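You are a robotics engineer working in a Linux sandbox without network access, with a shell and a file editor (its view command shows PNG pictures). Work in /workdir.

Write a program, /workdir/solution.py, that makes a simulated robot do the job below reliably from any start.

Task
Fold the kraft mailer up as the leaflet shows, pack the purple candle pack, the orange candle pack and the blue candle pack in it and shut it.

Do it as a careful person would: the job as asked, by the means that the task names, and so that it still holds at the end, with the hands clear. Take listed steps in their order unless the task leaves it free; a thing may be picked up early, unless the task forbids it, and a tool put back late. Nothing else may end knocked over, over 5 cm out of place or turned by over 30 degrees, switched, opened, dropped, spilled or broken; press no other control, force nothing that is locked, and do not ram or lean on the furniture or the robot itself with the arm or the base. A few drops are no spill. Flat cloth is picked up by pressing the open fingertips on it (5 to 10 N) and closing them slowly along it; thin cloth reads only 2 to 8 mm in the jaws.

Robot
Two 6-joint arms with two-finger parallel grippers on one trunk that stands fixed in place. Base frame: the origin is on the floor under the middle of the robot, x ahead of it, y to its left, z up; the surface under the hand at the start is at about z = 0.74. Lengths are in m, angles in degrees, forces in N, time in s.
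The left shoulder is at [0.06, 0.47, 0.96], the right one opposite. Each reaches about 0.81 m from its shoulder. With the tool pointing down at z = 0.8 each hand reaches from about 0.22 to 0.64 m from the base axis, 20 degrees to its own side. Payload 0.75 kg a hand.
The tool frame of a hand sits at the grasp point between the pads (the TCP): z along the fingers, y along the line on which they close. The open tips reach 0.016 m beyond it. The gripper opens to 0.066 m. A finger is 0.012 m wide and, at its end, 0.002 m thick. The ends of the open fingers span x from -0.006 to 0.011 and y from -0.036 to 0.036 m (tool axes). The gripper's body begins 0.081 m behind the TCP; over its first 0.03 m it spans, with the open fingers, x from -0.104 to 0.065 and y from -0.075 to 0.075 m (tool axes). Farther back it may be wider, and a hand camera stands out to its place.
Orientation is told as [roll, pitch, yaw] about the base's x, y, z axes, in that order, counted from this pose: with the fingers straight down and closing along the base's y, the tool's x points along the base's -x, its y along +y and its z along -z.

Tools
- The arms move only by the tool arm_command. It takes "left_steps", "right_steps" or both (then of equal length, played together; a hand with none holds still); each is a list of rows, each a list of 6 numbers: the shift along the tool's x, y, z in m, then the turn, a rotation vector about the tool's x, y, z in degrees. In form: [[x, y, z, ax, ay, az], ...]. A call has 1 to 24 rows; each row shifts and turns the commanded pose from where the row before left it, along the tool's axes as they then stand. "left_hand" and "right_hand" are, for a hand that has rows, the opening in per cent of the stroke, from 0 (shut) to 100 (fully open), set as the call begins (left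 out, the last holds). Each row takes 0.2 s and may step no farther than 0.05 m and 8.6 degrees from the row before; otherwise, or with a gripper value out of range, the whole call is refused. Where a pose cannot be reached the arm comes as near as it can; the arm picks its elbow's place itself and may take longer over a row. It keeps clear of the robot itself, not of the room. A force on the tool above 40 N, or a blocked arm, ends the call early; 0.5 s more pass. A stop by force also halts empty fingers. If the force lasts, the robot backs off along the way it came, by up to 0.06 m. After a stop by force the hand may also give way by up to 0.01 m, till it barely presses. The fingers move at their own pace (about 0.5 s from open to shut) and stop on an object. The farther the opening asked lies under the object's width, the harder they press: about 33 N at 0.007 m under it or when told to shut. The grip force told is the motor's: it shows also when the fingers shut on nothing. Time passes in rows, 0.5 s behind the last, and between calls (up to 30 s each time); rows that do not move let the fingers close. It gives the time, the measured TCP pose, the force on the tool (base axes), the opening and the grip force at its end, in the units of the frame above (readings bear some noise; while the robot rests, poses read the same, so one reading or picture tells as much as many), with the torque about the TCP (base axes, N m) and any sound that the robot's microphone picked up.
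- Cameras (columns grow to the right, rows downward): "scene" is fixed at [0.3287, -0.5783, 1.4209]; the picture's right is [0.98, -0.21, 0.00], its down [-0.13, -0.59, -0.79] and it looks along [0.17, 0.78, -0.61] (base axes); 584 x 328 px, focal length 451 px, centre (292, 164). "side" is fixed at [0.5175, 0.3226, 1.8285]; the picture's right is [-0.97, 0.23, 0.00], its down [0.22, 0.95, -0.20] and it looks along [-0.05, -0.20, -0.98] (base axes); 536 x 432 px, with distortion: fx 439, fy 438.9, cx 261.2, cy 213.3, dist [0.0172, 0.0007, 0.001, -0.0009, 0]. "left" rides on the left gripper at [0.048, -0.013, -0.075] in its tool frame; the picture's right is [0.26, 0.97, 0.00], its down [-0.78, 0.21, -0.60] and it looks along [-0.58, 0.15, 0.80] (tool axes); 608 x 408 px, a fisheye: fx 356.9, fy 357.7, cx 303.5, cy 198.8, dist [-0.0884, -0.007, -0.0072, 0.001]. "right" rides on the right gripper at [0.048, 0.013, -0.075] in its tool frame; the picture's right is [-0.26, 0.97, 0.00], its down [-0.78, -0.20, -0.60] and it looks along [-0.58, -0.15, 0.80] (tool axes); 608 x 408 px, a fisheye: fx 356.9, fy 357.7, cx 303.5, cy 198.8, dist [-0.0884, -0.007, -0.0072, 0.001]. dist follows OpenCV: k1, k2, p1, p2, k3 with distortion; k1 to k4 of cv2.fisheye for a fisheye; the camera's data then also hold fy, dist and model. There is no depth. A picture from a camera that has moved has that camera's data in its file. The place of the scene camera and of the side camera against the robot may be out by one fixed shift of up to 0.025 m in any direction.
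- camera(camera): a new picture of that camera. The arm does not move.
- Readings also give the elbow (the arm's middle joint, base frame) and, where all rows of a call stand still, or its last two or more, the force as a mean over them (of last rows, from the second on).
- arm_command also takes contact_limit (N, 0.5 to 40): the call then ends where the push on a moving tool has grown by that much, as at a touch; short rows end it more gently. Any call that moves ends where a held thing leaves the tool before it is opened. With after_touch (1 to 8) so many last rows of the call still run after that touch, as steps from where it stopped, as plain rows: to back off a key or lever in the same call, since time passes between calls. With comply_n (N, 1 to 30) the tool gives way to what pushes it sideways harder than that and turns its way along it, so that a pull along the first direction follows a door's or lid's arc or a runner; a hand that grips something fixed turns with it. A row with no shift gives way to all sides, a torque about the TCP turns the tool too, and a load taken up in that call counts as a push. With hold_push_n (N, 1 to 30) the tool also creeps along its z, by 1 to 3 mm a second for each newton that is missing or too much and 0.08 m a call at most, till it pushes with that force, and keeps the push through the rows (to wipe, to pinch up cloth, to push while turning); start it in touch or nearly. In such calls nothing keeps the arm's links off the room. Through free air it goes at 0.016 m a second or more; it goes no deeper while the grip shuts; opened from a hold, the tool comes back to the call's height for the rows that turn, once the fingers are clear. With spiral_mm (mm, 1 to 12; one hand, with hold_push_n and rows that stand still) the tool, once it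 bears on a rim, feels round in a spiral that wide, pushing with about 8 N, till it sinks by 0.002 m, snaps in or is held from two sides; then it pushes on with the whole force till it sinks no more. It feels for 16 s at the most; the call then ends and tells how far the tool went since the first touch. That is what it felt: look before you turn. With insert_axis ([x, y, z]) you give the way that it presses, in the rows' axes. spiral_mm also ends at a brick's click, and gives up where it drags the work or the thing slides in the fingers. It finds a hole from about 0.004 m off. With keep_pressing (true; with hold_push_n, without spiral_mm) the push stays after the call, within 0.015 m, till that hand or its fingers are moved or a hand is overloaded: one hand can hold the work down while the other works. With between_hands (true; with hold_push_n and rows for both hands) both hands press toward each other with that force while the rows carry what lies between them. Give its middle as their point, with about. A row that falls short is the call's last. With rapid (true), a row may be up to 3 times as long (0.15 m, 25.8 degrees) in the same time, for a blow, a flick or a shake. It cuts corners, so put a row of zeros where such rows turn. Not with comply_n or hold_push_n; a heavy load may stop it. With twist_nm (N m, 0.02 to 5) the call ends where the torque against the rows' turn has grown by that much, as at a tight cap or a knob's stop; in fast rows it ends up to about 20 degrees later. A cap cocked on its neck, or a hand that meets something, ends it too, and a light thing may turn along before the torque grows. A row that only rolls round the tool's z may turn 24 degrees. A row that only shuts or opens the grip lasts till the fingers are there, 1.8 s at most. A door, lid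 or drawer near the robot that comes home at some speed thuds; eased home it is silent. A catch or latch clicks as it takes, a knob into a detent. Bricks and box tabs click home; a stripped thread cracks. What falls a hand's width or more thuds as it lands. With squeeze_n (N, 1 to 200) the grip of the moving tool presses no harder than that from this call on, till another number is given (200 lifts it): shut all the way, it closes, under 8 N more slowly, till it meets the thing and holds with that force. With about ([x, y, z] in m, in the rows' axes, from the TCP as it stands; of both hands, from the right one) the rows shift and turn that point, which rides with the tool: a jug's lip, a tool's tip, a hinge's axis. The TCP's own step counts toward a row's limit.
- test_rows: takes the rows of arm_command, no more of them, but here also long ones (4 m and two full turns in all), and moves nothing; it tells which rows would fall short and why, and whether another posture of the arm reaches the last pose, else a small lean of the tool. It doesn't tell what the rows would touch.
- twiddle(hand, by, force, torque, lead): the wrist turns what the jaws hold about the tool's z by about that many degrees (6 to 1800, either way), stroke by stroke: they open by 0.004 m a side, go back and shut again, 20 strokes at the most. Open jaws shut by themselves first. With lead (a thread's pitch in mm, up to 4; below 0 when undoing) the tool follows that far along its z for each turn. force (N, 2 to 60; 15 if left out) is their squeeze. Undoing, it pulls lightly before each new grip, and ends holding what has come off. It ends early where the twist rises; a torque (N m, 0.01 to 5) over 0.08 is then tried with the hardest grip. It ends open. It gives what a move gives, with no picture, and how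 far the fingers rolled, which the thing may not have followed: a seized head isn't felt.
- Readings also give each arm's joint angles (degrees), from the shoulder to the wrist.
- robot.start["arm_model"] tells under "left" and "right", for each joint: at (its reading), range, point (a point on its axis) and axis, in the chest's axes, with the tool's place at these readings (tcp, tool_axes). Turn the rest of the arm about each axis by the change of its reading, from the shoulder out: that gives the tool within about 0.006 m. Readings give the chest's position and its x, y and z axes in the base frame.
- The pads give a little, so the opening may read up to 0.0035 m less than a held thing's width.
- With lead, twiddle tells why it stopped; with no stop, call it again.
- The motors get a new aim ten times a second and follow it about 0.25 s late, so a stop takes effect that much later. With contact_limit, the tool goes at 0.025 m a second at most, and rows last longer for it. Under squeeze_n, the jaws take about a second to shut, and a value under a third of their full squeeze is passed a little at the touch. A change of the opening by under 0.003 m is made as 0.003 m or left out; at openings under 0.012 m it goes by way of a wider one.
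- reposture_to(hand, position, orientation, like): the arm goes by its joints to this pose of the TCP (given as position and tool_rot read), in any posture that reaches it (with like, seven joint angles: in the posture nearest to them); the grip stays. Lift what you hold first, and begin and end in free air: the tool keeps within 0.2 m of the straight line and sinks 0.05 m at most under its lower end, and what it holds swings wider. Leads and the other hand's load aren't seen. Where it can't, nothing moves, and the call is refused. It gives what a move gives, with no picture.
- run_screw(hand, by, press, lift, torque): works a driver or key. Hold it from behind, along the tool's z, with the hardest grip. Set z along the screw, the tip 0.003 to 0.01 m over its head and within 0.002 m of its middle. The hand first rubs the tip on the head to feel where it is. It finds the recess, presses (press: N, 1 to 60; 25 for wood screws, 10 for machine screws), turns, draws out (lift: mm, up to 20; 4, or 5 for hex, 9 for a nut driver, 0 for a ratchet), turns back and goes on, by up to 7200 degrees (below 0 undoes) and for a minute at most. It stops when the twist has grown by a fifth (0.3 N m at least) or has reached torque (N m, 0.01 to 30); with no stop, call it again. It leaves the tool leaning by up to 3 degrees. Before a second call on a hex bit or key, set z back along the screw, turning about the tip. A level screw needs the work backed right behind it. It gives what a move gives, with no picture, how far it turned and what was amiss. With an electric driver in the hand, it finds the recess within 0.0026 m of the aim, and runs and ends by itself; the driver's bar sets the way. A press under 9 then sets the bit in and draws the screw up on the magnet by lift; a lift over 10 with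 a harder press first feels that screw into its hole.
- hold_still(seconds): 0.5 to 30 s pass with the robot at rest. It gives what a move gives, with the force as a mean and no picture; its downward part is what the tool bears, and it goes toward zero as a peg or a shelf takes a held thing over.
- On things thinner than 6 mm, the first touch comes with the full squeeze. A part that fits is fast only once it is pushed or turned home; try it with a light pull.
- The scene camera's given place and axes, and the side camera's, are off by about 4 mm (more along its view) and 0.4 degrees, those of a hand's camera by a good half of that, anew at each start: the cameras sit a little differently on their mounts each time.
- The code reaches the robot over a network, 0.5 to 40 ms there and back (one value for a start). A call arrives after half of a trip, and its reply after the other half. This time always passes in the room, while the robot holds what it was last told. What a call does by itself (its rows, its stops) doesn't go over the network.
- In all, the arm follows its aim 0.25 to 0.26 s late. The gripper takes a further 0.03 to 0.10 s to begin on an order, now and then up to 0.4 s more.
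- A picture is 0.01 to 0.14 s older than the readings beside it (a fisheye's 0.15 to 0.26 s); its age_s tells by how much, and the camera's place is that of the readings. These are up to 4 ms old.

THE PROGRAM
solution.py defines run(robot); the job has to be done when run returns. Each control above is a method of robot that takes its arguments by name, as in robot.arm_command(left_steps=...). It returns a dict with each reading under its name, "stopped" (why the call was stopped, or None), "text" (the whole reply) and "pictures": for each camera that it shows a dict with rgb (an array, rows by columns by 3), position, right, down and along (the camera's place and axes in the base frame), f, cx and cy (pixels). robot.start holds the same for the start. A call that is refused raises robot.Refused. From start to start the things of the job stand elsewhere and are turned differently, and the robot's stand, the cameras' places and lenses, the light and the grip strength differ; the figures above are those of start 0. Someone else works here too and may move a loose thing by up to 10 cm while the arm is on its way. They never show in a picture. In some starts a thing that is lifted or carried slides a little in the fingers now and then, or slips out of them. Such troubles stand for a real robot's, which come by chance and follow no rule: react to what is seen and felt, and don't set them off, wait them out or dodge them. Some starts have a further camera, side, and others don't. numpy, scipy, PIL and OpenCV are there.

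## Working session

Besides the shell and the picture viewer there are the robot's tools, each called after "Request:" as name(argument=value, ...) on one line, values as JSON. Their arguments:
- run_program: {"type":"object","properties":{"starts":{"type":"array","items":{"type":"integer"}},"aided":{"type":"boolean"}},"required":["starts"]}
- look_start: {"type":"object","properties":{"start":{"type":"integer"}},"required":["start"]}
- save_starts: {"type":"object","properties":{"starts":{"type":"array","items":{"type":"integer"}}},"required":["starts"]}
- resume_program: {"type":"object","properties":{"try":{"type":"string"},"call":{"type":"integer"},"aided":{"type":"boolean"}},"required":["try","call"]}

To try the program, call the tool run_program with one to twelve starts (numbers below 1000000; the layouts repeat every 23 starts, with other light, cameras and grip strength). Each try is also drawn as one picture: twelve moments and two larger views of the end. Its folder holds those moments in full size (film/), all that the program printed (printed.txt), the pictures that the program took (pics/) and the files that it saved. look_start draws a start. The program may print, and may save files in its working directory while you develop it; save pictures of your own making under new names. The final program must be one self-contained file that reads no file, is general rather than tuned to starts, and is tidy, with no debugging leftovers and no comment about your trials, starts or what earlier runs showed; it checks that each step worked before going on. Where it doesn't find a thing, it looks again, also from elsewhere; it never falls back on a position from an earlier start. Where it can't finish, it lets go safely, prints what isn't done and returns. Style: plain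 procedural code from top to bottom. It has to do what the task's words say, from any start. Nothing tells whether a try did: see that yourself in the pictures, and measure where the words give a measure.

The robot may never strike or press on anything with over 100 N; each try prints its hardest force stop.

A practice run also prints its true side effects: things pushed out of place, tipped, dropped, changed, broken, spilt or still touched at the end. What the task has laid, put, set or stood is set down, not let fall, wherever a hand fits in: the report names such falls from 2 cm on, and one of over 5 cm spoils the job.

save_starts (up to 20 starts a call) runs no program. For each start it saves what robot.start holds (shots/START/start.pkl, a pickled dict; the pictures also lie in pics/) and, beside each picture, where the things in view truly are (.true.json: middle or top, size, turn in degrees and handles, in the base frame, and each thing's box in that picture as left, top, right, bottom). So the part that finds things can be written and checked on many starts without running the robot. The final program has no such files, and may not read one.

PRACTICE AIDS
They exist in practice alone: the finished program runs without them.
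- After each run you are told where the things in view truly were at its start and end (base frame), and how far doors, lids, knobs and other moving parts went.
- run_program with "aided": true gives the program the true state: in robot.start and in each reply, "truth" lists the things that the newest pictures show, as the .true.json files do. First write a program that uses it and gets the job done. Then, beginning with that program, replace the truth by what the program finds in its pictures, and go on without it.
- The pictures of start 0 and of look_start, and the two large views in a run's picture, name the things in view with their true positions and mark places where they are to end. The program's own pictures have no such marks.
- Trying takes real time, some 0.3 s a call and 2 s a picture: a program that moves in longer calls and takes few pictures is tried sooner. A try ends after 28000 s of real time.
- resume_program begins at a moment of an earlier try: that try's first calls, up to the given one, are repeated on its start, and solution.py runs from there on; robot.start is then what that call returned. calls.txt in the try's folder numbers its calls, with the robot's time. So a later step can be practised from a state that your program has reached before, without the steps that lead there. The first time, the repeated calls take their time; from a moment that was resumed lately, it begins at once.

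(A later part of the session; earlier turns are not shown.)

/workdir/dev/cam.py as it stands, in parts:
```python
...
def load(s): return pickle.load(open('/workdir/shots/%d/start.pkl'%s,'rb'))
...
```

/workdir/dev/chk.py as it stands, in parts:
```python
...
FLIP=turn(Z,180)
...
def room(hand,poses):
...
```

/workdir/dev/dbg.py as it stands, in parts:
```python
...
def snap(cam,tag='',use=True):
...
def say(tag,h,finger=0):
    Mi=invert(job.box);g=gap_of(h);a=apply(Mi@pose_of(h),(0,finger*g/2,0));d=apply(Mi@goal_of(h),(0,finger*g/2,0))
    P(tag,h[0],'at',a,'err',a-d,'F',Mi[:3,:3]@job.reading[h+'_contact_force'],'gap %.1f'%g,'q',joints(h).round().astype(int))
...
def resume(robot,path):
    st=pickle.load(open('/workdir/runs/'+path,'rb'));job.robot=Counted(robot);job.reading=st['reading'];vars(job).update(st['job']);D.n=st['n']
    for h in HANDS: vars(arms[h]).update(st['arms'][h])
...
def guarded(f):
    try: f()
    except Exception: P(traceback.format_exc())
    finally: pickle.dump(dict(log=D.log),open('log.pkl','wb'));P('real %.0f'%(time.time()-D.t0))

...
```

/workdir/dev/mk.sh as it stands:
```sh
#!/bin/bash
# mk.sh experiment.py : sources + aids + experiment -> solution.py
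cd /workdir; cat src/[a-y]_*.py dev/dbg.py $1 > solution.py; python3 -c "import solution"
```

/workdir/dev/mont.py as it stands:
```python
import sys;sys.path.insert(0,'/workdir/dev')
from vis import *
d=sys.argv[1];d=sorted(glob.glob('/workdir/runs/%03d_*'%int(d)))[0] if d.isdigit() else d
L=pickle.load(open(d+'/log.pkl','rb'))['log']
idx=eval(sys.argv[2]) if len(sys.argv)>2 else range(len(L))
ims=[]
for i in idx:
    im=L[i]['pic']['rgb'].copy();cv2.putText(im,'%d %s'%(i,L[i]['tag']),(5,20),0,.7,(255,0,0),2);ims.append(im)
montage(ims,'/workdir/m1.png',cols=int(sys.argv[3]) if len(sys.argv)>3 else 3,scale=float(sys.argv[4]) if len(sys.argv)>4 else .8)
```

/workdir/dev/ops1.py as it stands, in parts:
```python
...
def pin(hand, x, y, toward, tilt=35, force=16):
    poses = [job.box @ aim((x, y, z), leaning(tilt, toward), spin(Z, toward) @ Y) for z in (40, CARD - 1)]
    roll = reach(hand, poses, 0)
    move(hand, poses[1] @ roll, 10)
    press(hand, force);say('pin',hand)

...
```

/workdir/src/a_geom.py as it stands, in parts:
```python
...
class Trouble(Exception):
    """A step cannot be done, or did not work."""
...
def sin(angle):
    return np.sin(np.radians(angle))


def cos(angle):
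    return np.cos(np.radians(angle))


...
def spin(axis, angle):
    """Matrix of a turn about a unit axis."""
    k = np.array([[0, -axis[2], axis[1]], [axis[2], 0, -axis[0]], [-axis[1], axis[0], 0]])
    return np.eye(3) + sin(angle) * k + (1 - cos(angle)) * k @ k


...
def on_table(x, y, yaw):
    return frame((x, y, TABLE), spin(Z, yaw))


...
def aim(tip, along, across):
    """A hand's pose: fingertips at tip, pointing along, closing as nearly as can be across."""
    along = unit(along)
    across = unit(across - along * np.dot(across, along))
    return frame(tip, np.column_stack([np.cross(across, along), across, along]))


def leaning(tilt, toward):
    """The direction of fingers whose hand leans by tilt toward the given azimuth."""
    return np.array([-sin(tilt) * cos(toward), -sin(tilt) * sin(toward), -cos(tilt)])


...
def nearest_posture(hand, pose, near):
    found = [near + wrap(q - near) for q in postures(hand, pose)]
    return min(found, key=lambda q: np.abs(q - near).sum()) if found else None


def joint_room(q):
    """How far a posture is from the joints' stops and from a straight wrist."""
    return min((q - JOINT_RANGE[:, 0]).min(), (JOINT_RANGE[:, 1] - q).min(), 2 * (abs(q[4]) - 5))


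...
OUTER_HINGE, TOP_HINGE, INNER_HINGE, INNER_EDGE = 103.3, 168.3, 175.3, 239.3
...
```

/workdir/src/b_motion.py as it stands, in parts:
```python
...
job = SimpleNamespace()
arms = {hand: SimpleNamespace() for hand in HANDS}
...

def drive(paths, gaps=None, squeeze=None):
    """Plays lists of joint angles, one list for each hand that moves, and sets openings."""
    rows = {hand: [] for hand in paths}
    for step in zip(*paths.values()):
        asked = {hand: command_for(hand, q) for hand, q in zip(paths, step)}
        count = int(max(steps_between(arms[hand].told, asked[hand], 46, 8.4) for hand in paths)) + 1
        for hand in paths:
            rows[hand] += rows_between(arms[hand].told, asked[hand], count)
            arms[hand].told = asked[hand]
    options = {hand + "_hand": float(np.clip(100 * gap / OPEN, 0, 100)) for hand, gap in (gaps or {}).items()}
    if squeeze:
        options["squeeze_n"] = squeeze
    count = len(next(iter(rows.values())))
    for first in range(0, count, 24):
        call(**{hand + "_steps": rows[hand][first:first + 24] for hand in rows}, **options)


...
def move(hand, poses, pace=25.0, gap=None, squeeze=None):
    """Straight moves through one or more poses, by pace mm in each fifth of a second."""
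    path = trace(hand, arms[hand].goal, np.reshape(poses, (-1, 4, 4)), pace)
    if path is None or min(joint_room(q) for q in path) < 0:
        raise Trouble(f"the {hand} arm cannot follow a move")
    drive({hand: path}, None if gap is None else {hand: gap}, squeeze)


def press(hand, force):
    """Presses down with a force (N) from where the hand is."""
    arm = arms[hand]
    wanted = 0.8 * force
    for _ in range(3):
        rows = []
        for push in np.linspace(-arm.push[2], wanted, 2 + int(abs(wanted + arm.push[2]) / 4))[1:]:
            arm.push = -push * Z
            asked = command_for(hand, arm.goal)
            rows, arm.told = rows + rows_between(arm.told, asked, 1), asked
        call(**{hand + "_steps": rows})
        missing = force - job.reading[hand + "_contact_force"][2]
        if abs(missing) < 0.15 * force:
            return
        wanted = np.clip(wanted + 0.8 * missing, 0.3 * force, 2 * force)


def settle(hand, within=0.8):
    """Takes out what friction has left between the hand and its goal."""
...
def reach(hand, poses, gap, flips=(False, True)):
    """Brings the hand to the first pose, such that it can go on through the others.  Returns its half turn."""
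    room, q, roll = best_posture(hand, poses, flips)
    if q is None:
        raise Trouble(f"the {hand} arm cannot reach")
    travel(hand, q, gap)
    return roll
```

View /workdir/start0/pics/000_scene.png

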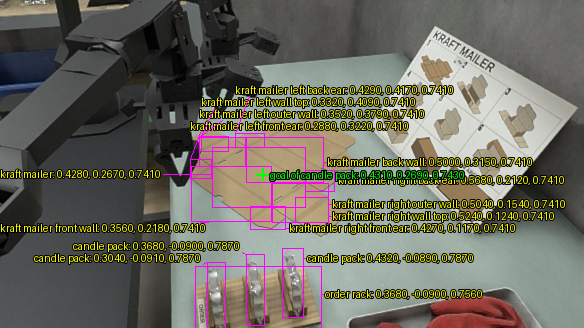

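```bash
cd /workdir && cat shots/3/pics/000_scene.true.json | head -c 6000; ls shots/3/pics runs/026_start3 runs/026_start3/pics | head -60
```

```text
{"time_s": 0.0, "things": [{"name": "kraft mailer", "centre": [0.362, 0.038, 0.741], "size": [0.206, 0.108, 0.003], "yaw": -51.0, "tilt": 0, "foot_top_z": [0.74, 0.743], "box": [243, 148, 275, 170]}, {"name": "candle pack", "centre": [0.321, -0.263, 0.787], "size": [0.08, 0.075, 0.017], "yaw": -179.0, "tilt": 90, "foot_top_z": [0.749, 0.824], "box": [291, 200, 313, 220]}, {"name": "kraft mailer inside", "top": [0.365, 0.041, 0.743], "size": [0.162, 0.081], "yaw": -51.0}, {"name": "candle pack", "centre": [0.322, -0.327, 0.787], "size": [0.08, 0.075, 0.017], "yaw": -179.0, "tilt": 90, "foot_top_z": [0.749, 0.824], "box": [300, 212, 323, 233]}, {"name": "candle pack", "centre": [0.324, -0.391, 0.787], "size": [0.08, 0.075, 0.017], "yaw": -179.0, "tilt": 90, "foot_top_z": [0.749, 0.824], "box": [310, 225, 334, 249]}, {"name": "kraft mailer front wall", "centre": [0.295, -0.016, 0.741], "moves": "turns", "axis": [-0.63, 0.78, 0.0], "pivot": [0.32, 0.004, 0.741], "now": 0.0, "shut_open": [90.0, 0.0], "box": [237, 165, 261, 183]}, {"name": "order rack", "centre": [0.322, -0.327, 0.756], "size": [0.12, 0.2, 0.033], "yaw": -179.0, "tilt": 0, "foot_top_z": [0.74, 0.773], "box": [282, 206, 341, 260]}, {"name": "kraft mailer left front ear", "centre": [0.218, 0.08, 0.741], "handles": [[0.21, 0.097, 0.741]], "moves": "turns", "axis": [0.78, 0.63, 0.0], "pivot": [0.232, 0.06, 0.741], "now": -0.0, "shut_open": [90.0, 0.0], "box": [230, 163, 244, 176]}, {"name": "kraft mailer right front ear", "centre": [0.374, -0.112, 0.741], "handles": [[0.389, -0.123, 0.741]], "moves": "turns", "axis": [-0.78, -0.63, 0.0], "pivot": [0.358, -0.094, 0.741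], "now": -0.0, "shut_open": [90.0, 0.0], "box": [289, 184, 302, 192]}, {"name": "kraft mailer left outer wall", "centre": [0.277, 0.144, 0.741], "moves": "turns", "axis": [0.78, 0.63, 0.0], "pivot": [0.297, 0.118, 0.741], "now": -0.0, "shut_open": [90.0, 0.0], "box": [229, 144, 254, 166]}, {"name": "red t-shirt", "centre": [0.67, -0.457, 0.767], "corners": [[0.546, -0.514, 0.757], [0.68, -0.562, 0.745], [0.756, -0.392, 0.757], [0.556, -0.378, 0.747]], "top_z": 0.802, "own_corners": [[0.644, -0.534, 0.745], [0.567, -0.38, 0.745], [0.695, -0.393, 0.745], [0.683, -0.478, 0.745]], "lies_open": 0.19, "neck": [0.697, -0.39, 0.746], "box": [373, 189, 437, 243]}, {"name": "kraft mailer right outer wall", "centre": [0.448, -0.067, 0.741], "moves": "turns", "axis": [-0.78, -0.63, 0.0], "pivot": [0.428, -0.042, 0.741], "now": -0.0, "shut_open": [90.0, 0.0]}, {"name": "kraft mailer back wall", "centre": [0.43, 0.093, 0.741], "moves": "turns", "axis": [0.63, -0.78, 0.0], "pivot": [0.404, 0.072, 0.741], "now": -0.0, "shut_open": [90.0, 0.0], "box": [256, 138, 306, 154]}, {"name": "kraft mailer left wall top", "centre": [0.254, 0.171, 0.741], "moves": "turns", "axis": [0.78, 0.63, 0.0], "pivot": [0.256, 0.169, 0.741], "now": -0.0, "shut_open": [90.0, 0.0]}, {"name": "plastic tray", "centre": [0.65, -0.47, 0.758], "size": [0.205, 0.3, 0.036], "yaw": -90.0, "tilt": 0, "foot_top_z": [0.74, 0.776], "box": [361, 184, 463, 260]}, {"name": "kraft mailer left back ear", "centre": [0.35, 0.188, 0.741], "handles": [[0.336, 0.199, 0.741]], "moves": "turns", "axis": [0.78, 0.63, 0.0], "pivot": [0.367, 0.171, 0.741], "now": 0.0, "shut_open": [90.0, 0.0], "box": [245, 137, 261, 148]}]}runs/026_start3:
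calls.txt
film
film.png
log.pkl
mark_a.pkl
mark_held.pkl
mark_swung.pkl
out.txt
pics
printed.txt
solution.py

runs/026_start3/pics:
000_left.json
000_left.png
000_right.json
000_right.png
000_scene.json
000_scene.png
000_side.json
000_side.png
010_scene.json
010_scene.png
017_scene.json
017_scene.png
024_scene.json
024_scene.png
031_left.json
031_left.png
038_left.json
038_left.png
042_left.json
042_left.png
047_left.json
047_left.png
049_left.json
049_left.png
058_left.json
058_left.png
064_scene.json
064_scene.png
066_scene.json
066_scene.png
068_scene.json
068_scene.png
070_scene.json
070_scene.png
071_side.json
071_side.png
072_right.json
072_right.png

shots/3/pics:
000_left.json
000_left.png
000_left.true.json
000_right.json
000_right.png
000_right.true.json
```

```bash
cd /workdir && python3 - <<'E'
import json,glob
seen={}
for f in glob.glob('shots/*/pics/*.true.json'):
    d=json.load(open(f));T=d['things'];m=[t for t in T if t['name']=='kraft mailer']
    if not m: continue
    import numpy as np
    c=np.array(m[0]['centre']);a=np.radians(m[0]['yaw']);R=np.array([[np.cos(a),-np.sin(a),0],[np.sin(a),np.cos(a),0],[0,0,1]])
    for t in T:
        if t['name'].startswith('kraft') and t['name'] not in seen:
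            seen[t['name']]=1
            print(t['name'],((np.array(t.get('centre',t.get('top')))-c)@R*1000).round(),[((np.array(h)-c)@R*1000).round() for h in t.get('handles',[])],t.get('shut_open'),[k for k in t if k not in('name','centre','handles','moves','axis','pivot','now','shut_open','box')])
E
cat > dev/e7.py <<'E'

def run(robot):
    resume(robot,'026_start3/mark_a.pkl');guarded(go)
def nail(edge,outward,r,z,tilt,gap):
    along=-sin(tilt)*outward-cos(tilt)*Z;up=-cos(tilt)*outward+sin(tilt)*Z
    return job.box@aim(np.array(edge)+r*outward+z*Z+up*gap/2,along,up)
def go():
    h='left'
    pin('right',85,-20,-20,35,22)
    edge=(-INNER_EDGE,0,0);o=-X;gap=50
    for tilt,f,hp in((12,8,8),(35,8,8),(50,8,8),(12,14,14)):
        S=lambda r,z:nail(edge,o,r,z,tilt,gap)
        roll=reach(h,[S(8,30),S(8,0),S(-10,0),S(-15,45)],gap);fb=-1 if roll[1,1]>0 else 1
        move(h,S(8,0)@roll,10);press(h,f);say('down %d %d'%(tilt,f),h,fb)
        move(h,S(-2,0)@roll,4);say('in',h,fb)
        inward=-job.box[:3,:3]@o
        arms[h].push=arms[h].push+hp*inward;move(h,S(-3,0)@roll,4);say('push',h,fb)
        snap(h,'in',False)
        arms[h].push=hp*inward;move(h,[S(-3,3)@roll,S(-4,10)@roll],3);say('up',h,fb);snap(h,'up',False)
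        arms[h].push*=0;move(h,[S(-8,25)@roll,S(-14,45)@roll],8);say('up',h,fb);snap(h,'up2',False)
        move(h,[S(25,45)@roll,S(25,60)@roll]);snap('scene')
E
dev/mk.sh "dev/ops1.py dev/e7.py" && python3 dev/dry.py | tail -30
```

```text
kraft mailer [0. 0. 0.] [] None ['size', 'yaw', 'tilt', 'foot_top_z']
kraft mailer inside [-0.  4.  2.] [] None ['top', 'size', 'yaw']
kraft mailer front wall [ -0. -86.   0.] [] [90.0, 0.0] []
kraft mailer left front ear [-123.  -85.    0.] [array([-142.,  -81.,    0.])] [90.0, 0.0] []
kraft mailer right front ear [124. -85.   0.] [array([142., -80.,   0.])] [90.0, 0.0] []
kraft mailer left outer wall [-136.    1.    0.] [] [90.0, 0.0] []
kraft mailer right outer wall [136.   1.   0.] [] [90.0, 0.0] []
kraft mailer back wall [ 0. 87.  0.] [] [90.0, 0.0] []
kraft mailer left wall top [-171.   -0.    0.] [] [90.0, 0.0] []
kraft mailer left back ear [-124.   85.    0.] [array([-141.,   81.,    0.])] [90.0, 0.0] []
kraft mailer right back ear [124.  85.   0.] [array([142.,  81.,   0.])] [90.0, 0.0] []
kraft mailer right wall top [173.   0.   0.] [] [90.0, 0.0] []
kraft mailer lid [  0. 171.   0.] [] [90.0, 0.0] []
kraft mailer right inner wall [208.   1.   0.] [array([232.,   1.,   0.])] [90.0, 0.0] []
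kraft mailer right lid wing [115. 172.   0.] [array([139., 183.,   0.])] [90.0, 0.0] []
kraft mailer left inner wall [-208.    1.    0.] [array([-232.,    1.,    0.])] [90.0, 0.0] []
kraft mailer left lid wing [-117.  171.    0.] [array([-141.,  181.,    0.])] [90.0, 0.0] []
#41 t51 Traceback (most recent call last):
  File "/workdir/solution.py", line 615, in guarded
    try: f()
         ~^^
  File "/workdir/solution.py", line 672, in go
    pin('right',85,-20,-20,35,22)
    ~~~^^^^^^^^^^^^^^^^^^^^^^^^^^
  File "/workdir/solution.py", line 647, in pin
    roll = reach(hand, poses, 0)
  File "/workdir/solution.py", line 565, in reach
    raise Trouble(f"the {hand} arm cannot reach")
solution.Trouble: the right arm cannot reach

#41 t51 real 0
```

```bash
cd /workdir && sed -i "s/pin('right',85,-20,-20,35,22)/pin('right',85,-20,-35,44,22)/" dev/e7.py && dev/mk.sh "dev/ops1.py dev/e7.py" && python3 dev/dry.py | tail -30
```

```text
#60 t72 [3]  scene [] {}
#65 t77 down 35 8 l at [-247.3   -0.     0. ] err [0. 0. 0.] F [-0.4  0.1 -5. ] gap 50.0 q [ 31  21 142 -56  42  65]
#66 t79 in l at [-237.3   -0.     0. ] err [0. 0. 0.] F [-0.4  0.1 -5. ] gap 50.0 q [ 28  21 143 -58  42  65]
#67 t79 push l at [-236.3   -0.    -0. ] err [ 0. -0. -0.] F [-0.4  0.1 -5. ] gap 50.0 q [ 28  21 143 -58  41  65]
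#68 t79 [4] in left [] {}
#69 t81 up l at [-235.3   -0.    10. ] err [-0. -0.  0.] F [-0.4  0.1 -5. ] gap 50.0 q [ 28  18 143 -56  43  62]
#70 t81 [5] up left [] {}
#71 t82 up l at [-225.3   -0.    45. ] err [ 0. -0. -0.] F [-0.4  0.1 -5. ] gap 50.0 q [ 26  10 143 -51  47  52]
#72 t82 [6] up2 left [] {}
#74 t83 [7]  scene [] {}
#79 t88 down 50 8 l at [-247.3   -0.    -0. ] err [ 0. -0. -0.] F [-0.4  0.1 -5. ] gap 50.0 q [ 40  29 138 -57  56  76]
#80 t89 in l at [-237.3   -0.    -0. ] err [-0.  0.  0.] F [-0.4  0.1 -5. ] gap 50.0 q [ 38  29 139 -59  55  76]
#81 t90 push l at [-236.3   -0.     0. ] err [ 0. -0.  0.] F [-0.4  0.1 -5. ] gap 50.0 q [ 38  29 139 -59  55  76]
#82 t90 [8] in left [] {}
#83 t92 up l at [-235.3   -0.    10. ] err [ 0. -0.  0.] F [-0.4  0.1 -5. ] gap 50.0 q [ 38  27 139 -59  56  74]
#84 t92 [9] up left [] {}
#85 t93 up l at [-225.3    0.    45. ] err [0. 0. 0.] F [-0.4  0.1 -5. ] gap 50.0 q [ 36  19 141 -57  59  67]
#86 t93 [10] up2 left [] {}
#88 t94 [11]  scene [] {}
#93 t100 down 12 14 l at [-247.3   -0.    -0. ] err [ 0.  0. -0.] F [-0.4  0.1 -5. ] gap 50.0 q [ 11  14 144 -31  24  24]
#94 t102 in l at [-237.3   -0.    -0. ] err [-0. -0. -0.] F [-0.4  0.1 -5. ] gap 50.0 q [  9  14 144 -31  24  22]
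#95 t102 push l at [-236.3   -0.     0. ] err [-0.  0.  0.] F [-0.4  0.1 -5. ] gap 50.0 q [  9  14 144 -31  24  21]
#96 t102 [12] in left [] {}
#97 t104 up l at [-235.3   -0.    10. ] err [0. 0. 0.] F [-0.4  0.1 -5. ] gap 50.0 q [  8  12 144 -28  26  18]
#98 t104 [13] up left [] {}
#99 t105 up l at [-225.3   -0.    45. ] err [-0. -0. -0.] F [-0.4  0.1 -5. ] gap 50.0 q [  6   4 143 -22  33   9]
#100 t105 [14] up2 left [] {}
#102 t106 [15]  scene [] {}
#102 t106 real 2
```

Request:
resume_program(try="026_start3", call=41, aided=true)

```text
start 3: the program ran to its end; ended at 105 s after 59 calls; force stops 0; side effects: mailer is still touched; picture: runs/029_start3/film.png
truly, at the start (base frame, m): kraft mailer middle [0.362, 0.038, 0.741], turned -51.0 degrees; candle pack middle [0.321, -0.263, 0.787], turned -179.0 degrees; kraft mailer inside top [0.365, 0.041, 0.743], turned -51.0 degrees; candle pack middle [0.322, -0.327, 0.787], turned -179.0 degrees; candle pack middle [0.324, -0.391, 0.787], turned -179.0 degrees; kraft mailer front wall middle [0.295, -0.016, 0.741], turned to 0.0 degrees (shut 90.0, open 0.0); order rack middle [0.322, -0.327, 0.756], turned -179.0 degrees; kraft mailer left front ear middle [0.218, 0.08, 0.741], turned to -0.0 degrees (shut 90.0, open 0.0); kraft mailer right front ear middle [0.374, -0.112, 0.741], turned to -0.0 degrees (shut 90.0, open 0.0); kraft mailer left outer wall middle [0.277, 0.144, 0.741], turned to -0.0 degrees (shut 90.0, open 0.0); red t-shirt middle [0.67, -0.457, 0.767], its own corners (two of the hem, then the upper outer ends) [[0.644, -0.534, 0.745], [0.567, -0.38, 0.745], [0.695, -0.393, 0.745], [0.683, -0.478, 0.745]], the middle of its top edge [0.697, -0.39, 0.746],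 19% lying open; kraft mailer right outer wall middle [0.448, -0.067, 0.741], turned to -0.0 degrees (shut 90.0, open 0.0); kraft mailer back wall middle [0.43, 0.093, 0.741], turned to -0.0 degrees (shut 90.0, open 0.0); kraft mailer left wall top middle [0.254, 0.171, 0.741], turned to -0.0 degrees (shut 90.0, open 0.0); plastic tray middle [0.65, -0.47, 0.758], turned -90.0 degrees; kraft mailer left back ear middle [0.35, 0.188, 0.741], turned to 0.0 degrees (shut 90.0, open 0.0)
truly, at the end (base frame, m): kraft mailer middle [0.373, 0.26, 0.741], turned -74.0 degrees; candle pack middle [0.321, -0.263, 0.787], turned -179.0 degrees; kraft mailer inside top [0.377, 0.261, 0.743], turned -74.0 degrees; candle pack middle [0.322, -0.327, 0.787], turned -179.0 degrees; candle pack middle [0.324, -0.391, 0.787], turned -179.0 degrees; kraft mailer right outer wall middle [0.41, 0.129, 0.742], turned to 0.0 degrees (shut 90.0, open 0.0); kraft mailer right front ear middle [0.325, 0.118, 0.742], turned to 0.2 degrees (shut 90.0, open 0.0); kraft mailer right wall top middle [0.42, 0.095, 0.742], turned to -0.0 degrees (shut 90.0, open 0.0); kraft mailer left inner wall middle [0.318, 0.46, 0.742], turned to 0.7 degrees (shut 90.0, open 0.0); kraft mailer left wall top middle [0.327, 0.426, 0.742], turned to 0.5 degrees (shut 90.0, open 0.0); kraft mailer front wall middle [0.29, 0.237, 0.742], turned to 0.0 degrees (shut 90.0, open 0.0); kraft mailer right back ear middle [0.489, 0.164, 0.742], turned to 0.0 degrees (shut 90.0, open 0.0); kraft mailer right inner wall middle [0.429, 0.061, 0.742], turned to -0.0 degrees (shut 90.0, open 0.0); kraft mailer left outer wall middle [0.337, 0.391, 0.741], turned to -0.0 degrees (shut 90.0, open 0.0); kraft mailer back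 wall middle [0.457, 0.284, 0.742], turned to 0.0 degrees (shut 90.0, open 0.0); kraft mailer left front ear middle [0.258, 0.357, 0.742], turned to 0.0 degrees (shut 90.0, open 0.0)
truly, parts that move: kraft mailer front wall turns from 90 (shut) to 0 (open) degrees: 0 at the start, 0 to 0 on the way, 0 at the end; kraft mailer left front ear turns from 90 (shut) to 0 (open) degrees: -0 at the start, -0 to -0 on the way, 0 at the end; kraft mailer right front ear turns from 90 (shut) to 0 (open) degrees: -0 at the start, -0 to 0.2 on the way, 0.2 at the end; kraft mailer left outer wall turns from 90 (shut) to 0 (open) degrees: -0 at the start, -0 to 5.1 on the way, -0 at the end; kraft mailer right outer wall turns from 90 (shut) to 0 (open) degrees: -0 at the start, -0 to -0 on the way, 0 at the end; kraft mailer back wall turns from 90 (shut) to 0 (open) degrees: -0 at the start, -0 to -0 on the way, 0 at the end; kraft mailer left wall top turns from 90 (shut) to 0 (open) degrees: -0 at the start, -0 to 4.8 on the way, 0.5 at the end; kraft mailer left back ear turns from 90 (shut) to 0 (open) degrees: 0 at the start, 0 to 0.1 on the way, 0.1 at the end
```

```bash
cd /workdir && cat runs/029_start3/out.txt | cut -c1-220; python3 dev/mont.py 29 "[0,1,2,4,5,6,8,9,10,12,13,14]" 3 .7
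```

```text
#44 t58 pin r at [ 80.1 -21.6   7.1] err [-4.9 -1.6  5.1] F [ 2.8 -2.4 20.8] gap 0.0 q [ 62  65  52  18  20 -24]
#49 t64 down 12 8 l at [-248.6   -5.8   -1.8] err [-1.2 -5.8 -1.8] F [-0.2  1.4  8.4] gap 50.2 q [ 11  14 145 -31  24  24]
#50 t65 in l at [-248.1   -5.6   -1.8] err [-10.2  -5.6  -1.6] F [-11.9  -7.4  11.6] gap 51.2 q [ 11  14 145 -30  24  21]
#51 t66 push l at [-236.3   -6.8   -1.7] err [ 0.4 -6.8 -1.6] F [-5.9 -5.   2.9] gap 50.8 q [  8  14 144 -30  24  20]
#52 t66 [0] in left ([0.371, 0.261, 0.741], -73.0, 0) {}
#53 t67 up l at [-235.4   -3.4    9.3] err [ 0.3 -3.4 -0.6] F [-7.7 -3.3 -6.4] gap 50.8 q [  8  12 144 -29  26  18]
#54 t67 [1] up left ([0.372, 0.261, 0.741], -74.0, 0) {'Lin': 2, 'Lto': 2, 'Lou': 2}
#55 t69 up l at [-226.4   -1.9   45. ] err [-1.  -1.9  0.1] F [-2.3 -0.3 -5.6] gap 50.2 q [  6   4 143 -22  33   9]
#56 t69 [2] up2 left ([0.373, 0.261, 0.741], -74.0, 0) {}
#58 t70 [3]  scene ([0.373, 0.261, 0.741], -74.0, 0) {}
#63 t76 down 35 8 l at [-247.6   -1.9   -0.9] err [-0.5 -1.9 -1. ] F [ 1.8 -1.   6.4] gap 49.5 q [ 31  21 142 -55  42  65]
#64 t77 in l at [-247.6   -1.8   -1.1] err [-10.3  -1.8  -1. ] F [-11.4  -1.    7.7] gap 50.2 q [ 31  21 142 -56  41  64]
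#65 t78 push l at [-234.8   -3.5   -0.4] err [ 1.7 -3.5 -0.2] F [-4.8  1.5  1.3] gap 50.5 q [ 28  21 143 -57  41  64]
#66 t78 [4] in left ([0.373, 0.261, 0.741], -74.0, 0) {}
#67 t79 up l at [-233.5   -1.9   10.8] err [ 2.1 -1.9  1. ] F [-6.9  4.3 -5.5] gap 50.8 q [ 28  18 143 -56  43  61]
#68 t79 [5] up left ([0.373, 0.261, 0.741], -74.0, 0) {'Lin': 4, 'Lto': 4, 'Lou': 1}
#69 t81 up l at [-224.5   -1.2   44.9] err [ 0.9 -1.2 -0.1] F [-1.4  5.2 -5.3] gap 50.2 q [ 26  10 143 -52  47  52]
#70 t81 [6] up2 left ([0.373, 0.261, 0.741], -74.0, 0) {'Lin': 1, 'Lto': 1}
#72 t82 [7]  scene ([0.373, 0.261, 0.741], -74.0, 0) {'Lin': 1, 'Lto': 1}
#77 t87 down 50 8 l at [-247.6   -2.1   -0.7] err [-0.5 -2.1 -1. ] F [ 2.1 -2.9 10.3] gap 49.2 q [ 40  30 137 -57  56  76]
#78 t88 in l at [-245.8   -0.6   -0.3] err [-8.6 -0.6 -0.4] F [-14.4  -1.8   8.7] gap 49.8 q [ 40  29 138 -58  55  76]
#79 t88 push l at [-234.    -2.3    0. ] err [ 2.4 -2.3  0.1] F [-2.1  1.5  1.4] gap 50.2 q [ 37  29 138 -59  55  76]
#80 t88 [8] in left ([0.373, 0.261, 0.741], -74.0, 0) {'Lin': 1, 'Lto': 1}
#81 t90 up l at [-228.7   -3.9   11. ] err [ 6.6 -3.9  1.1] F [-2.6  3.6 -7.6] gap 50.2 q [ 37  27 139 -59  57  74]
#82 t90 [9] up left ([0.373, 0.261, 0.741], -74.0, 0) {'Lin': 2, 'Lto': 2, 'Lou': 5}
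#83 t91 up l at [-224.8   -2.1   45.7] err [ 0.6 -2.1  0.8] F [-2.5  4.1 -6.9] gap 50.2 q [ 36  19 141 -57  60  67]
#84 t91 [10] up2 left ([0.373, 0.261, 0.741], -74.0, 0) {}
#86 t93 [11]  scene ([0.373, 0.261, 0.741], -74.0, 0) {}
#91 t99 down 12 14 l at [-248.    -4.7   -1.9] err [-1.  -4.7 -2. ] F [-0.1  3.7 13.2] gap 49.5 q [ 11  14 144 -30  24  24]
#92 t100 in l at [-247.8   -4.5   -2. ] err [-10.1  -4.5  -1.9] F [-12.9  -6.7  24.6] gap 50.8 q [ 11  14 144 -30  23  22]
#93 t101 push l at [-247.8   -4.2   -2.3] err [-10.2  -4.2  -2. ] F [-23.6  -8.4  27.7] gap 52.5 q [ 11  14 144 -30  23  21]
#94 t101 [12] in left ([0.373, 0.261, 0.741], -74.0, 0) {}
#95 t102 up l at [-233.1   -4.3    9.6] err [ 3.  -4.3 -0.2] F [-9.7 -2.  -5. ] gap 51.5 q [  8  12 144 -29  26  19]
#96 t102 [13] up left ([0.373, 0.26, 0.741], -74.0, 0) {'Lin': 5, 'Lto': 5}
#97 t104 up l at [-226.2   -2.4   44. ] err [-0.8 -2.4 -1. ] F [-2.  -1.2 -5.2] gap 50.2 q [  7   5 142 -22  33   9]
#98 t104 [14] up2 left ([0.373, 0.26, 0.741], -74.0, 0) {'Lin': 1}
#100 t105 [15]  scene ([0.373, 0.26, 0.741], -74.0, 0) {'Lin': 1}
#100 t105 real 123
```

View /workdir/m1.png

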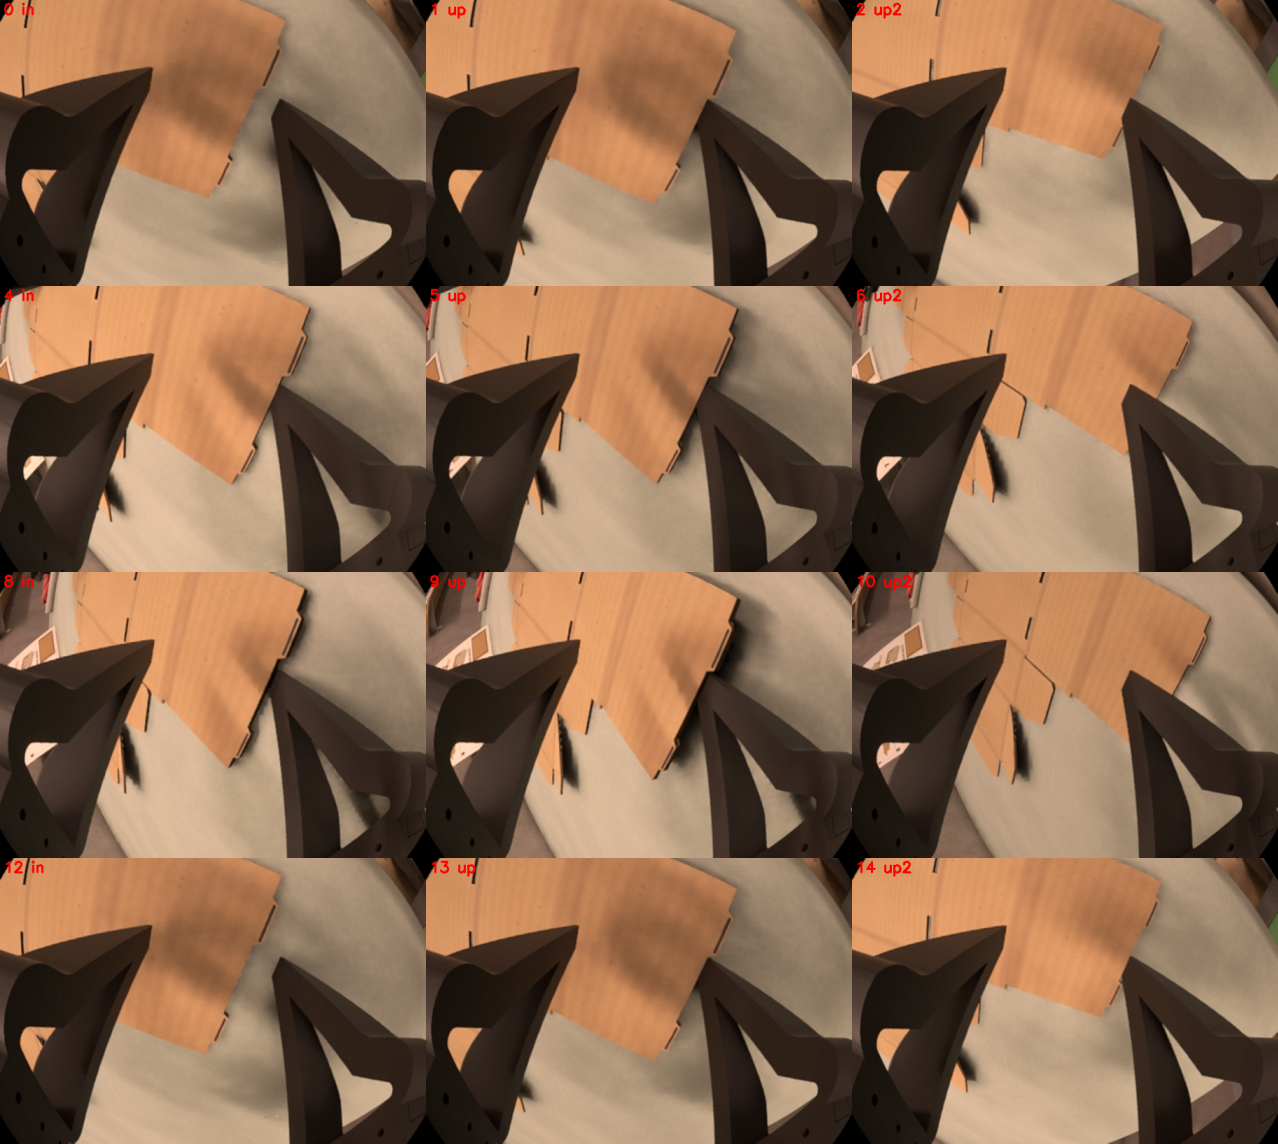

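```bash
cd /workdir && python3 - <<'E'
import re
s=open('src/b_motion.py').read()
s=s.replace('''def drive(paths, gaps=None, squeeze=None):
    """Plays lists of joint angles, one list for each hand that moves, and sets openings."""
    rows = {hand: [] for hand in paths}
    for step in zip(*paths.values()):
''','''def drive(paths, gaps=None, squeeze=None, pushes=None):
    """Plays lists of joint angles, one list for each hand that moves, with openings and lists of pushes (N)."""
    rows = {hand: [] for hand in paths}
    for i, step in enumerate(zip(*paths.values())):
        for hand in pushes or ():
            arms[hand].push = pushes[hand][i]
''')
s=s.replace('''def press(hand, force):''','''def shove(hand, poses, pushes):
    """Goes through poses that lie close together, pushing with a force (N) at each."""
    path = [arms[hand].goal]
    for pose in poses:
        path.append(nearest_posture(hand, pose, path[-1]))
        if path[-1] is None or joint_room(path[-1]) < 0:
            raise Trouble(f"the {hand} arm cannot follow a move")
    drive({hand: path[1:]}, pushes={hand: pushes})


def press(hand, force):''')
open('src/b_motion.py','w').write(s)
E
cat > dev/ops2.py <<'E'

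def finger_pose(place, outward, tilt, gap):
    """The hand leans outward by tilt; the tip of its lower finger is at place (mailer's frame)."""
    along, up = -sin(tilt) * outward - cos(tilt) * Z, -cos(tilt) * outward + sin(tilt) * Z
    return job.box @ aim(place + up * gap / 2, along, up)

def raise_edge(hand, hinge, outward, radius, top, tilt=40, push=6, gap=30, looks=()):
    hinge = np.array(hinge, float)
    ray = lambda a: cos(a) * outward + sin(a) * Z
    S = lambda r, a, z=0: finger_pose(hinge + r * ray(a) + z * Z, outward, tilt, gap)
    roll = reach(hand, [S(radius + 7, 0, 30), S(radius + 7, 0), S(radius, top / 2), S(radius, top)], gap)
    fb = -1 if roll[1, 1] > 0 else 1
    move(hand, S(radius + 7, 0, 8) @ roll, 12);settle(hand)
    move(hand, S(radius + 7, 0, -1) @ roll, 5);press(hand, 5);say('down', hand, fb)
    R = job.box[:3, :3];down = arms[hand].push
    shove(hand, [S(radius + r, 0, -1) @ roll for r in (5, 3, 1, 0, 0, 0)], [down - R @ outward * (push+3) * k for k in (.4, .6, .8, 1, 1, 1)]);say('in', hand, fb)
    last = 0
    for a in looks + (top,):
        angles = [b for b in (0, 1, 2, 4, 7, 10, 14, 18, 23, 28, 34, 40, 46, 52, 58, 64, 70, 76, 82, 88, 94) if last <= b <= a]
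        shove(hand, [S(radius, b) @ roll for b in angles], [-R @ ray(b) * push for b in angles]);last = a + 1
        say('arc %d' % a, hand, fb);snap(hand, 'arc %d' % a, False)
    arms[hand].push = np.zeros(3)
    move(hand, [S(radius + 12, top - 10) @ roll, S(radius + 20, top / 3) @ roll], 12)
    snap(hand, 'off', False)
    move(hand, S(radius + 25, top / 3, 60) @ roll)
E
cat > dev/e7.py <<'E'

def run(robot):
    resume(robot,'026_start3/mark_a.pkl');guarded(go)
def go():
    h='left'
    pin('right',85,20,-35,44,22)
    raise_edge(h,(-172,0,0),-X,INNER_EDGE-172,76,40,6,looks=(10,40));snap('scene')
    raise_edge(h,(-50,-54,0),-Y,65,52,25,10,looks=(10,28));snap('scene')
E
dev/mk.sh "dev/ops1.py dev/ops2.py dev/e7.py" && python3 dev/dry.py | tail -30
```

```text
#41 t51 Traceback (most recent call last):
  File "/workdir/solution.py", line 627, in guarded
    try: f()
         ~^^
  File "/workdir/solution.py", line 706, in go
    pin('right',85,20,-35,44,22)
    ~~~^^^^^^^^^^^^^^^^^^^^^^^^^
  File "/workdir/solution.py", line 659, in pin
    roll = reach(hand, poses, 0)
  File "/workdir/solution.py", line 577, in reach
    raise Trouble(f"the {hand} arm cannot reach")
solution.Trouble: the right arm cannot reach

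#41 t51 real 0
```

```bash
cd /workdir && python3 - <<'E'
import sys;sys.path.insert(0,'dev')
from chk import *
for B in (on_table(370,259,-74),on_table(380,240,-88),on_table(360,240,-88),on_table(340,230,-88)):
  for x,y in((85,-20),(85,20),(85,35),(40,0)):
    print((x,y),[(t,az,round(max(room('right',[B@aim((x,y,z),leaning(t,az),spin(Z,az)@Y)@(FLIP if f else np.eye(4)) for z in(2,40)])[0] for f in(0,1)))) for t in(30,40,48,55) for az in(-10,-30)])
E
```

```text
(85, -20) [(30, -10, -99), (30, -30, -99), (40, -10, -7), (40, -30, 3), (48, -10, -2), (48, -30, 6), (55, -10, -1), (55, -30, 6)]
(85, 20) [(30, -10, -99), (30, -30, -99), (40, -10, -99), (40, -30, -99), (48, -10, -99), (48, -30, -3), (55, -10, -99), (55, -30, -1)]
(85, 35) [(30, -10, -99), (30, -30, -99), (40, -10, -99), (40, -30, -99), (48, -10, -99), (48, -30, -9), (55, -10, -99), (55, -30, -4)]
(40, 0) [(30, -10, -99), (30, -30, -99), (40, -10, -99), (40, -30, -99), (48, -10, -99), (48, -30, -99), (55, -10, -99), (55, -30, -7)]
(85, -20) [(30, -10, 1), (30, -30, 2), (40, -10, 7), (40, -30, 9), (48, -10, 9), (48, -30, 4), (55, -10, 9), (55, -30, -3)]
(85, 20) [(30, -10, -99), (30, -30, -7), (40, -10, 1), (40, -30, 4), (48, -10, 4), (48, -30, 7), (55, -10, 4), (55, -30, -7)]
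(85, 35) [(30, -10, -99), (30, -30, -99), (40, -10, -3), (40, -30, 1), (48, -10, 1), (48, -30, 5), (55, -10, 2), (55, -30, -6)]
(40, 0) [(30, -10, -99), (30, -30, -99), (40, -10, -99), (40, -30, -9), (48, -10, -5), (48, -30, -1), (55, -10, -2), (55, -30, 1)]
(85, -20) [(30, -10, 5), (30, -30, 5), (40, -10, 10), (40, -30, 11), (48, -10, 11), (48, -30, 2), (55, -10, 11), (55, -30, 2)]
(85, 20) [(30, -10, -5), (30, -30, -2), (40, -10, 4), (40, -30, 6), (48, -10, 6), (48, -30, 8), (55, -10, 7), (55, -30, -8)]
(85, 35) [(30, -10, -99), (30, -30, -5), (40, -10, 2), (40, -30, 4), (48, -10, 4), (48, -30, 7), (55, -10, 5), (55, -30, -7)]
(40, 0) [(30, -10, -99), (30, -30, -99), (40, -10, -8), (40, -30, -3), (48, -10, -1), (48, -30, 2), (55, -10, 1), (55, -30, 2)]
(85, -20) [(30, -10, 10), (30, -30, 10), (40, -10, 13), (40, -30, 14), (48, -10, 14), (48, -30, 0), (55, -10, 14), (55, -30, 8)]
(85, 20) [(30, -10, 4), (30, -30, 5), (40, -10, 9), (40, -30, 11), (48, -10, 10), (48, -30, 1), (55, -10, 10), (55, -30, 0)]
(85, 35) [(30, -10, 1), (30, -30, 3), (40, -10, 7), (40, -30, 9), (48, -10, 9), (48, -30, 3), (55, -10, 9), (55, -30, -4)]
(40, 0) [(30, -10, -99), (30, -30, -99), (40, -10, 1), (40, -30, 3), (48, -10, 4), (48, -30, 6), (55, -10, 5), (55, -30, 1)]
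```

```bash
cd /workdir && cat dev/cam.py | head -70; python3 - <<'E'
import cv2,numpy as np,glob
ims=[]
for s in (0,3,5,8,12,22):
    for c in('side','scene'):
        f=f'shots/{s}/pics/000_{c}.png'
        im=cv2.imread(f)
        if im is not None and len(ims)<9: ims.append(cv2.resize(im,(480,360)))
while len(ims)%3: ims.append(ims[0]*0)
cv2.imwrite('m1.png',np.vstack([np.hstack(ims[i:i+3]) for i in range(0,len(ims),3)]))
E
```

```text
import numpy as np, cv2, json, pickle, glob
def project(pic,P):
    P=np.asarray(P,float)
    d=P-np.array(pic['position'])
    R=np.array([pic['right'],pic['down'],pic['along']])
    c=d@R.T
    x,y=c[...,0]/c[...,2],c[...,1]/c[...,2]
    k=pic.get('dist');m=pic.get('model')
    if m=='fisheye':
        r=np.hypot(c[...,0],c[...,1])+1e-12;t=np.arctan2(r,c[...,2])
        td=t*(1+k[0]*t**2+k[1]*t**4+k[2]*t**6+k[3]*t**8)
        x,y=c[...,0]/r*td,c[...,1]/r*td
    elif k is not None:
        r2=x*x+y*y;g=1+k[0]*r2+k[1]*r2**2+k[4]*r2**3
        x,y=x*g+2*k[2]*x*y+k[3]*(r2+2*x*x),y*g+k[2]*(r2+2*y*y)+2*k[3]*x*y
    return np.stack([pic['f']*x+pic['cx'],pic.get('fy',pic['f'])*y+pic['cy']],-1)
def ray(pic,uv):
    uv=np.asarray(uv,float).reshape(-1,1,2)
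    K=np.array([[pic['f'],0,pic['cx']],[0,pic.get('fy',pic['f']),pic['cy']],[0,0,1]])
    k=pic.get('dist')
    if pic.get('model')=='fisheye': n=cv2.fisheye.undistortPoints(uv,K,np.array(k))
    else: n=cv2.undistortPoints(uv,K,np.array(k if k is not None else [0.]*5))
    n=n.reshape(-1,2)
    R=np.array([pic['right'],pic['down'],pic['along']])
    d=np.c_[n,np.ones(len(n))]@R
    return d/np.linalg.norm(d,axis=1)[:,None]
def tri(obs):
    A=np.zeros((3,3));b=np.zeros(3)
    for pic,uv in obs:
        d=ray(pic,uv)[0];M=np.eye(3)-np.outer(d,d);A+=M;b+=M@np.array(pic['position'])
    return np.linalg.solve(A,b)
def load(s): return pickle.load(open('/workdir/shots/%d/start.pkl'%s,'rb'))
def truth(s):
    th={}
    for f in glob.glob('/workdir/shots/%d/pics/*.true.json'%s):
        for t in json.load(open(f))['things']:
            k=t['name']
            if k=='candle pack': k+=str(t['centre'])
            th[k]=t
    return th
def loadpic(f):
    p=json.load(open(f[:-4]+'.json')); p['rgb']=cv2.imread(f)[...,::-1].copy(); return p
def rect(pic,c,yaw,x0,x1,y0,y1,res,z=0.743):
    X,Y=np.meshgrid(np.arange(x0,x1,res),np.arange(y1,y0,-res))
    a=np.radians(yaw)
    P=np.stack([c[0]+X*np.cos(a)-Y*np.sin(a),c[1]+X*np.sin(a)+Y*np.cos(a),0*X+z],-1)
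    uv=project(pic,P).astype(np.float32)
    return cv2.remap(pic['rgb'],uv[...,0],uv[...,1],cv2.INTER_CUBIC)
```

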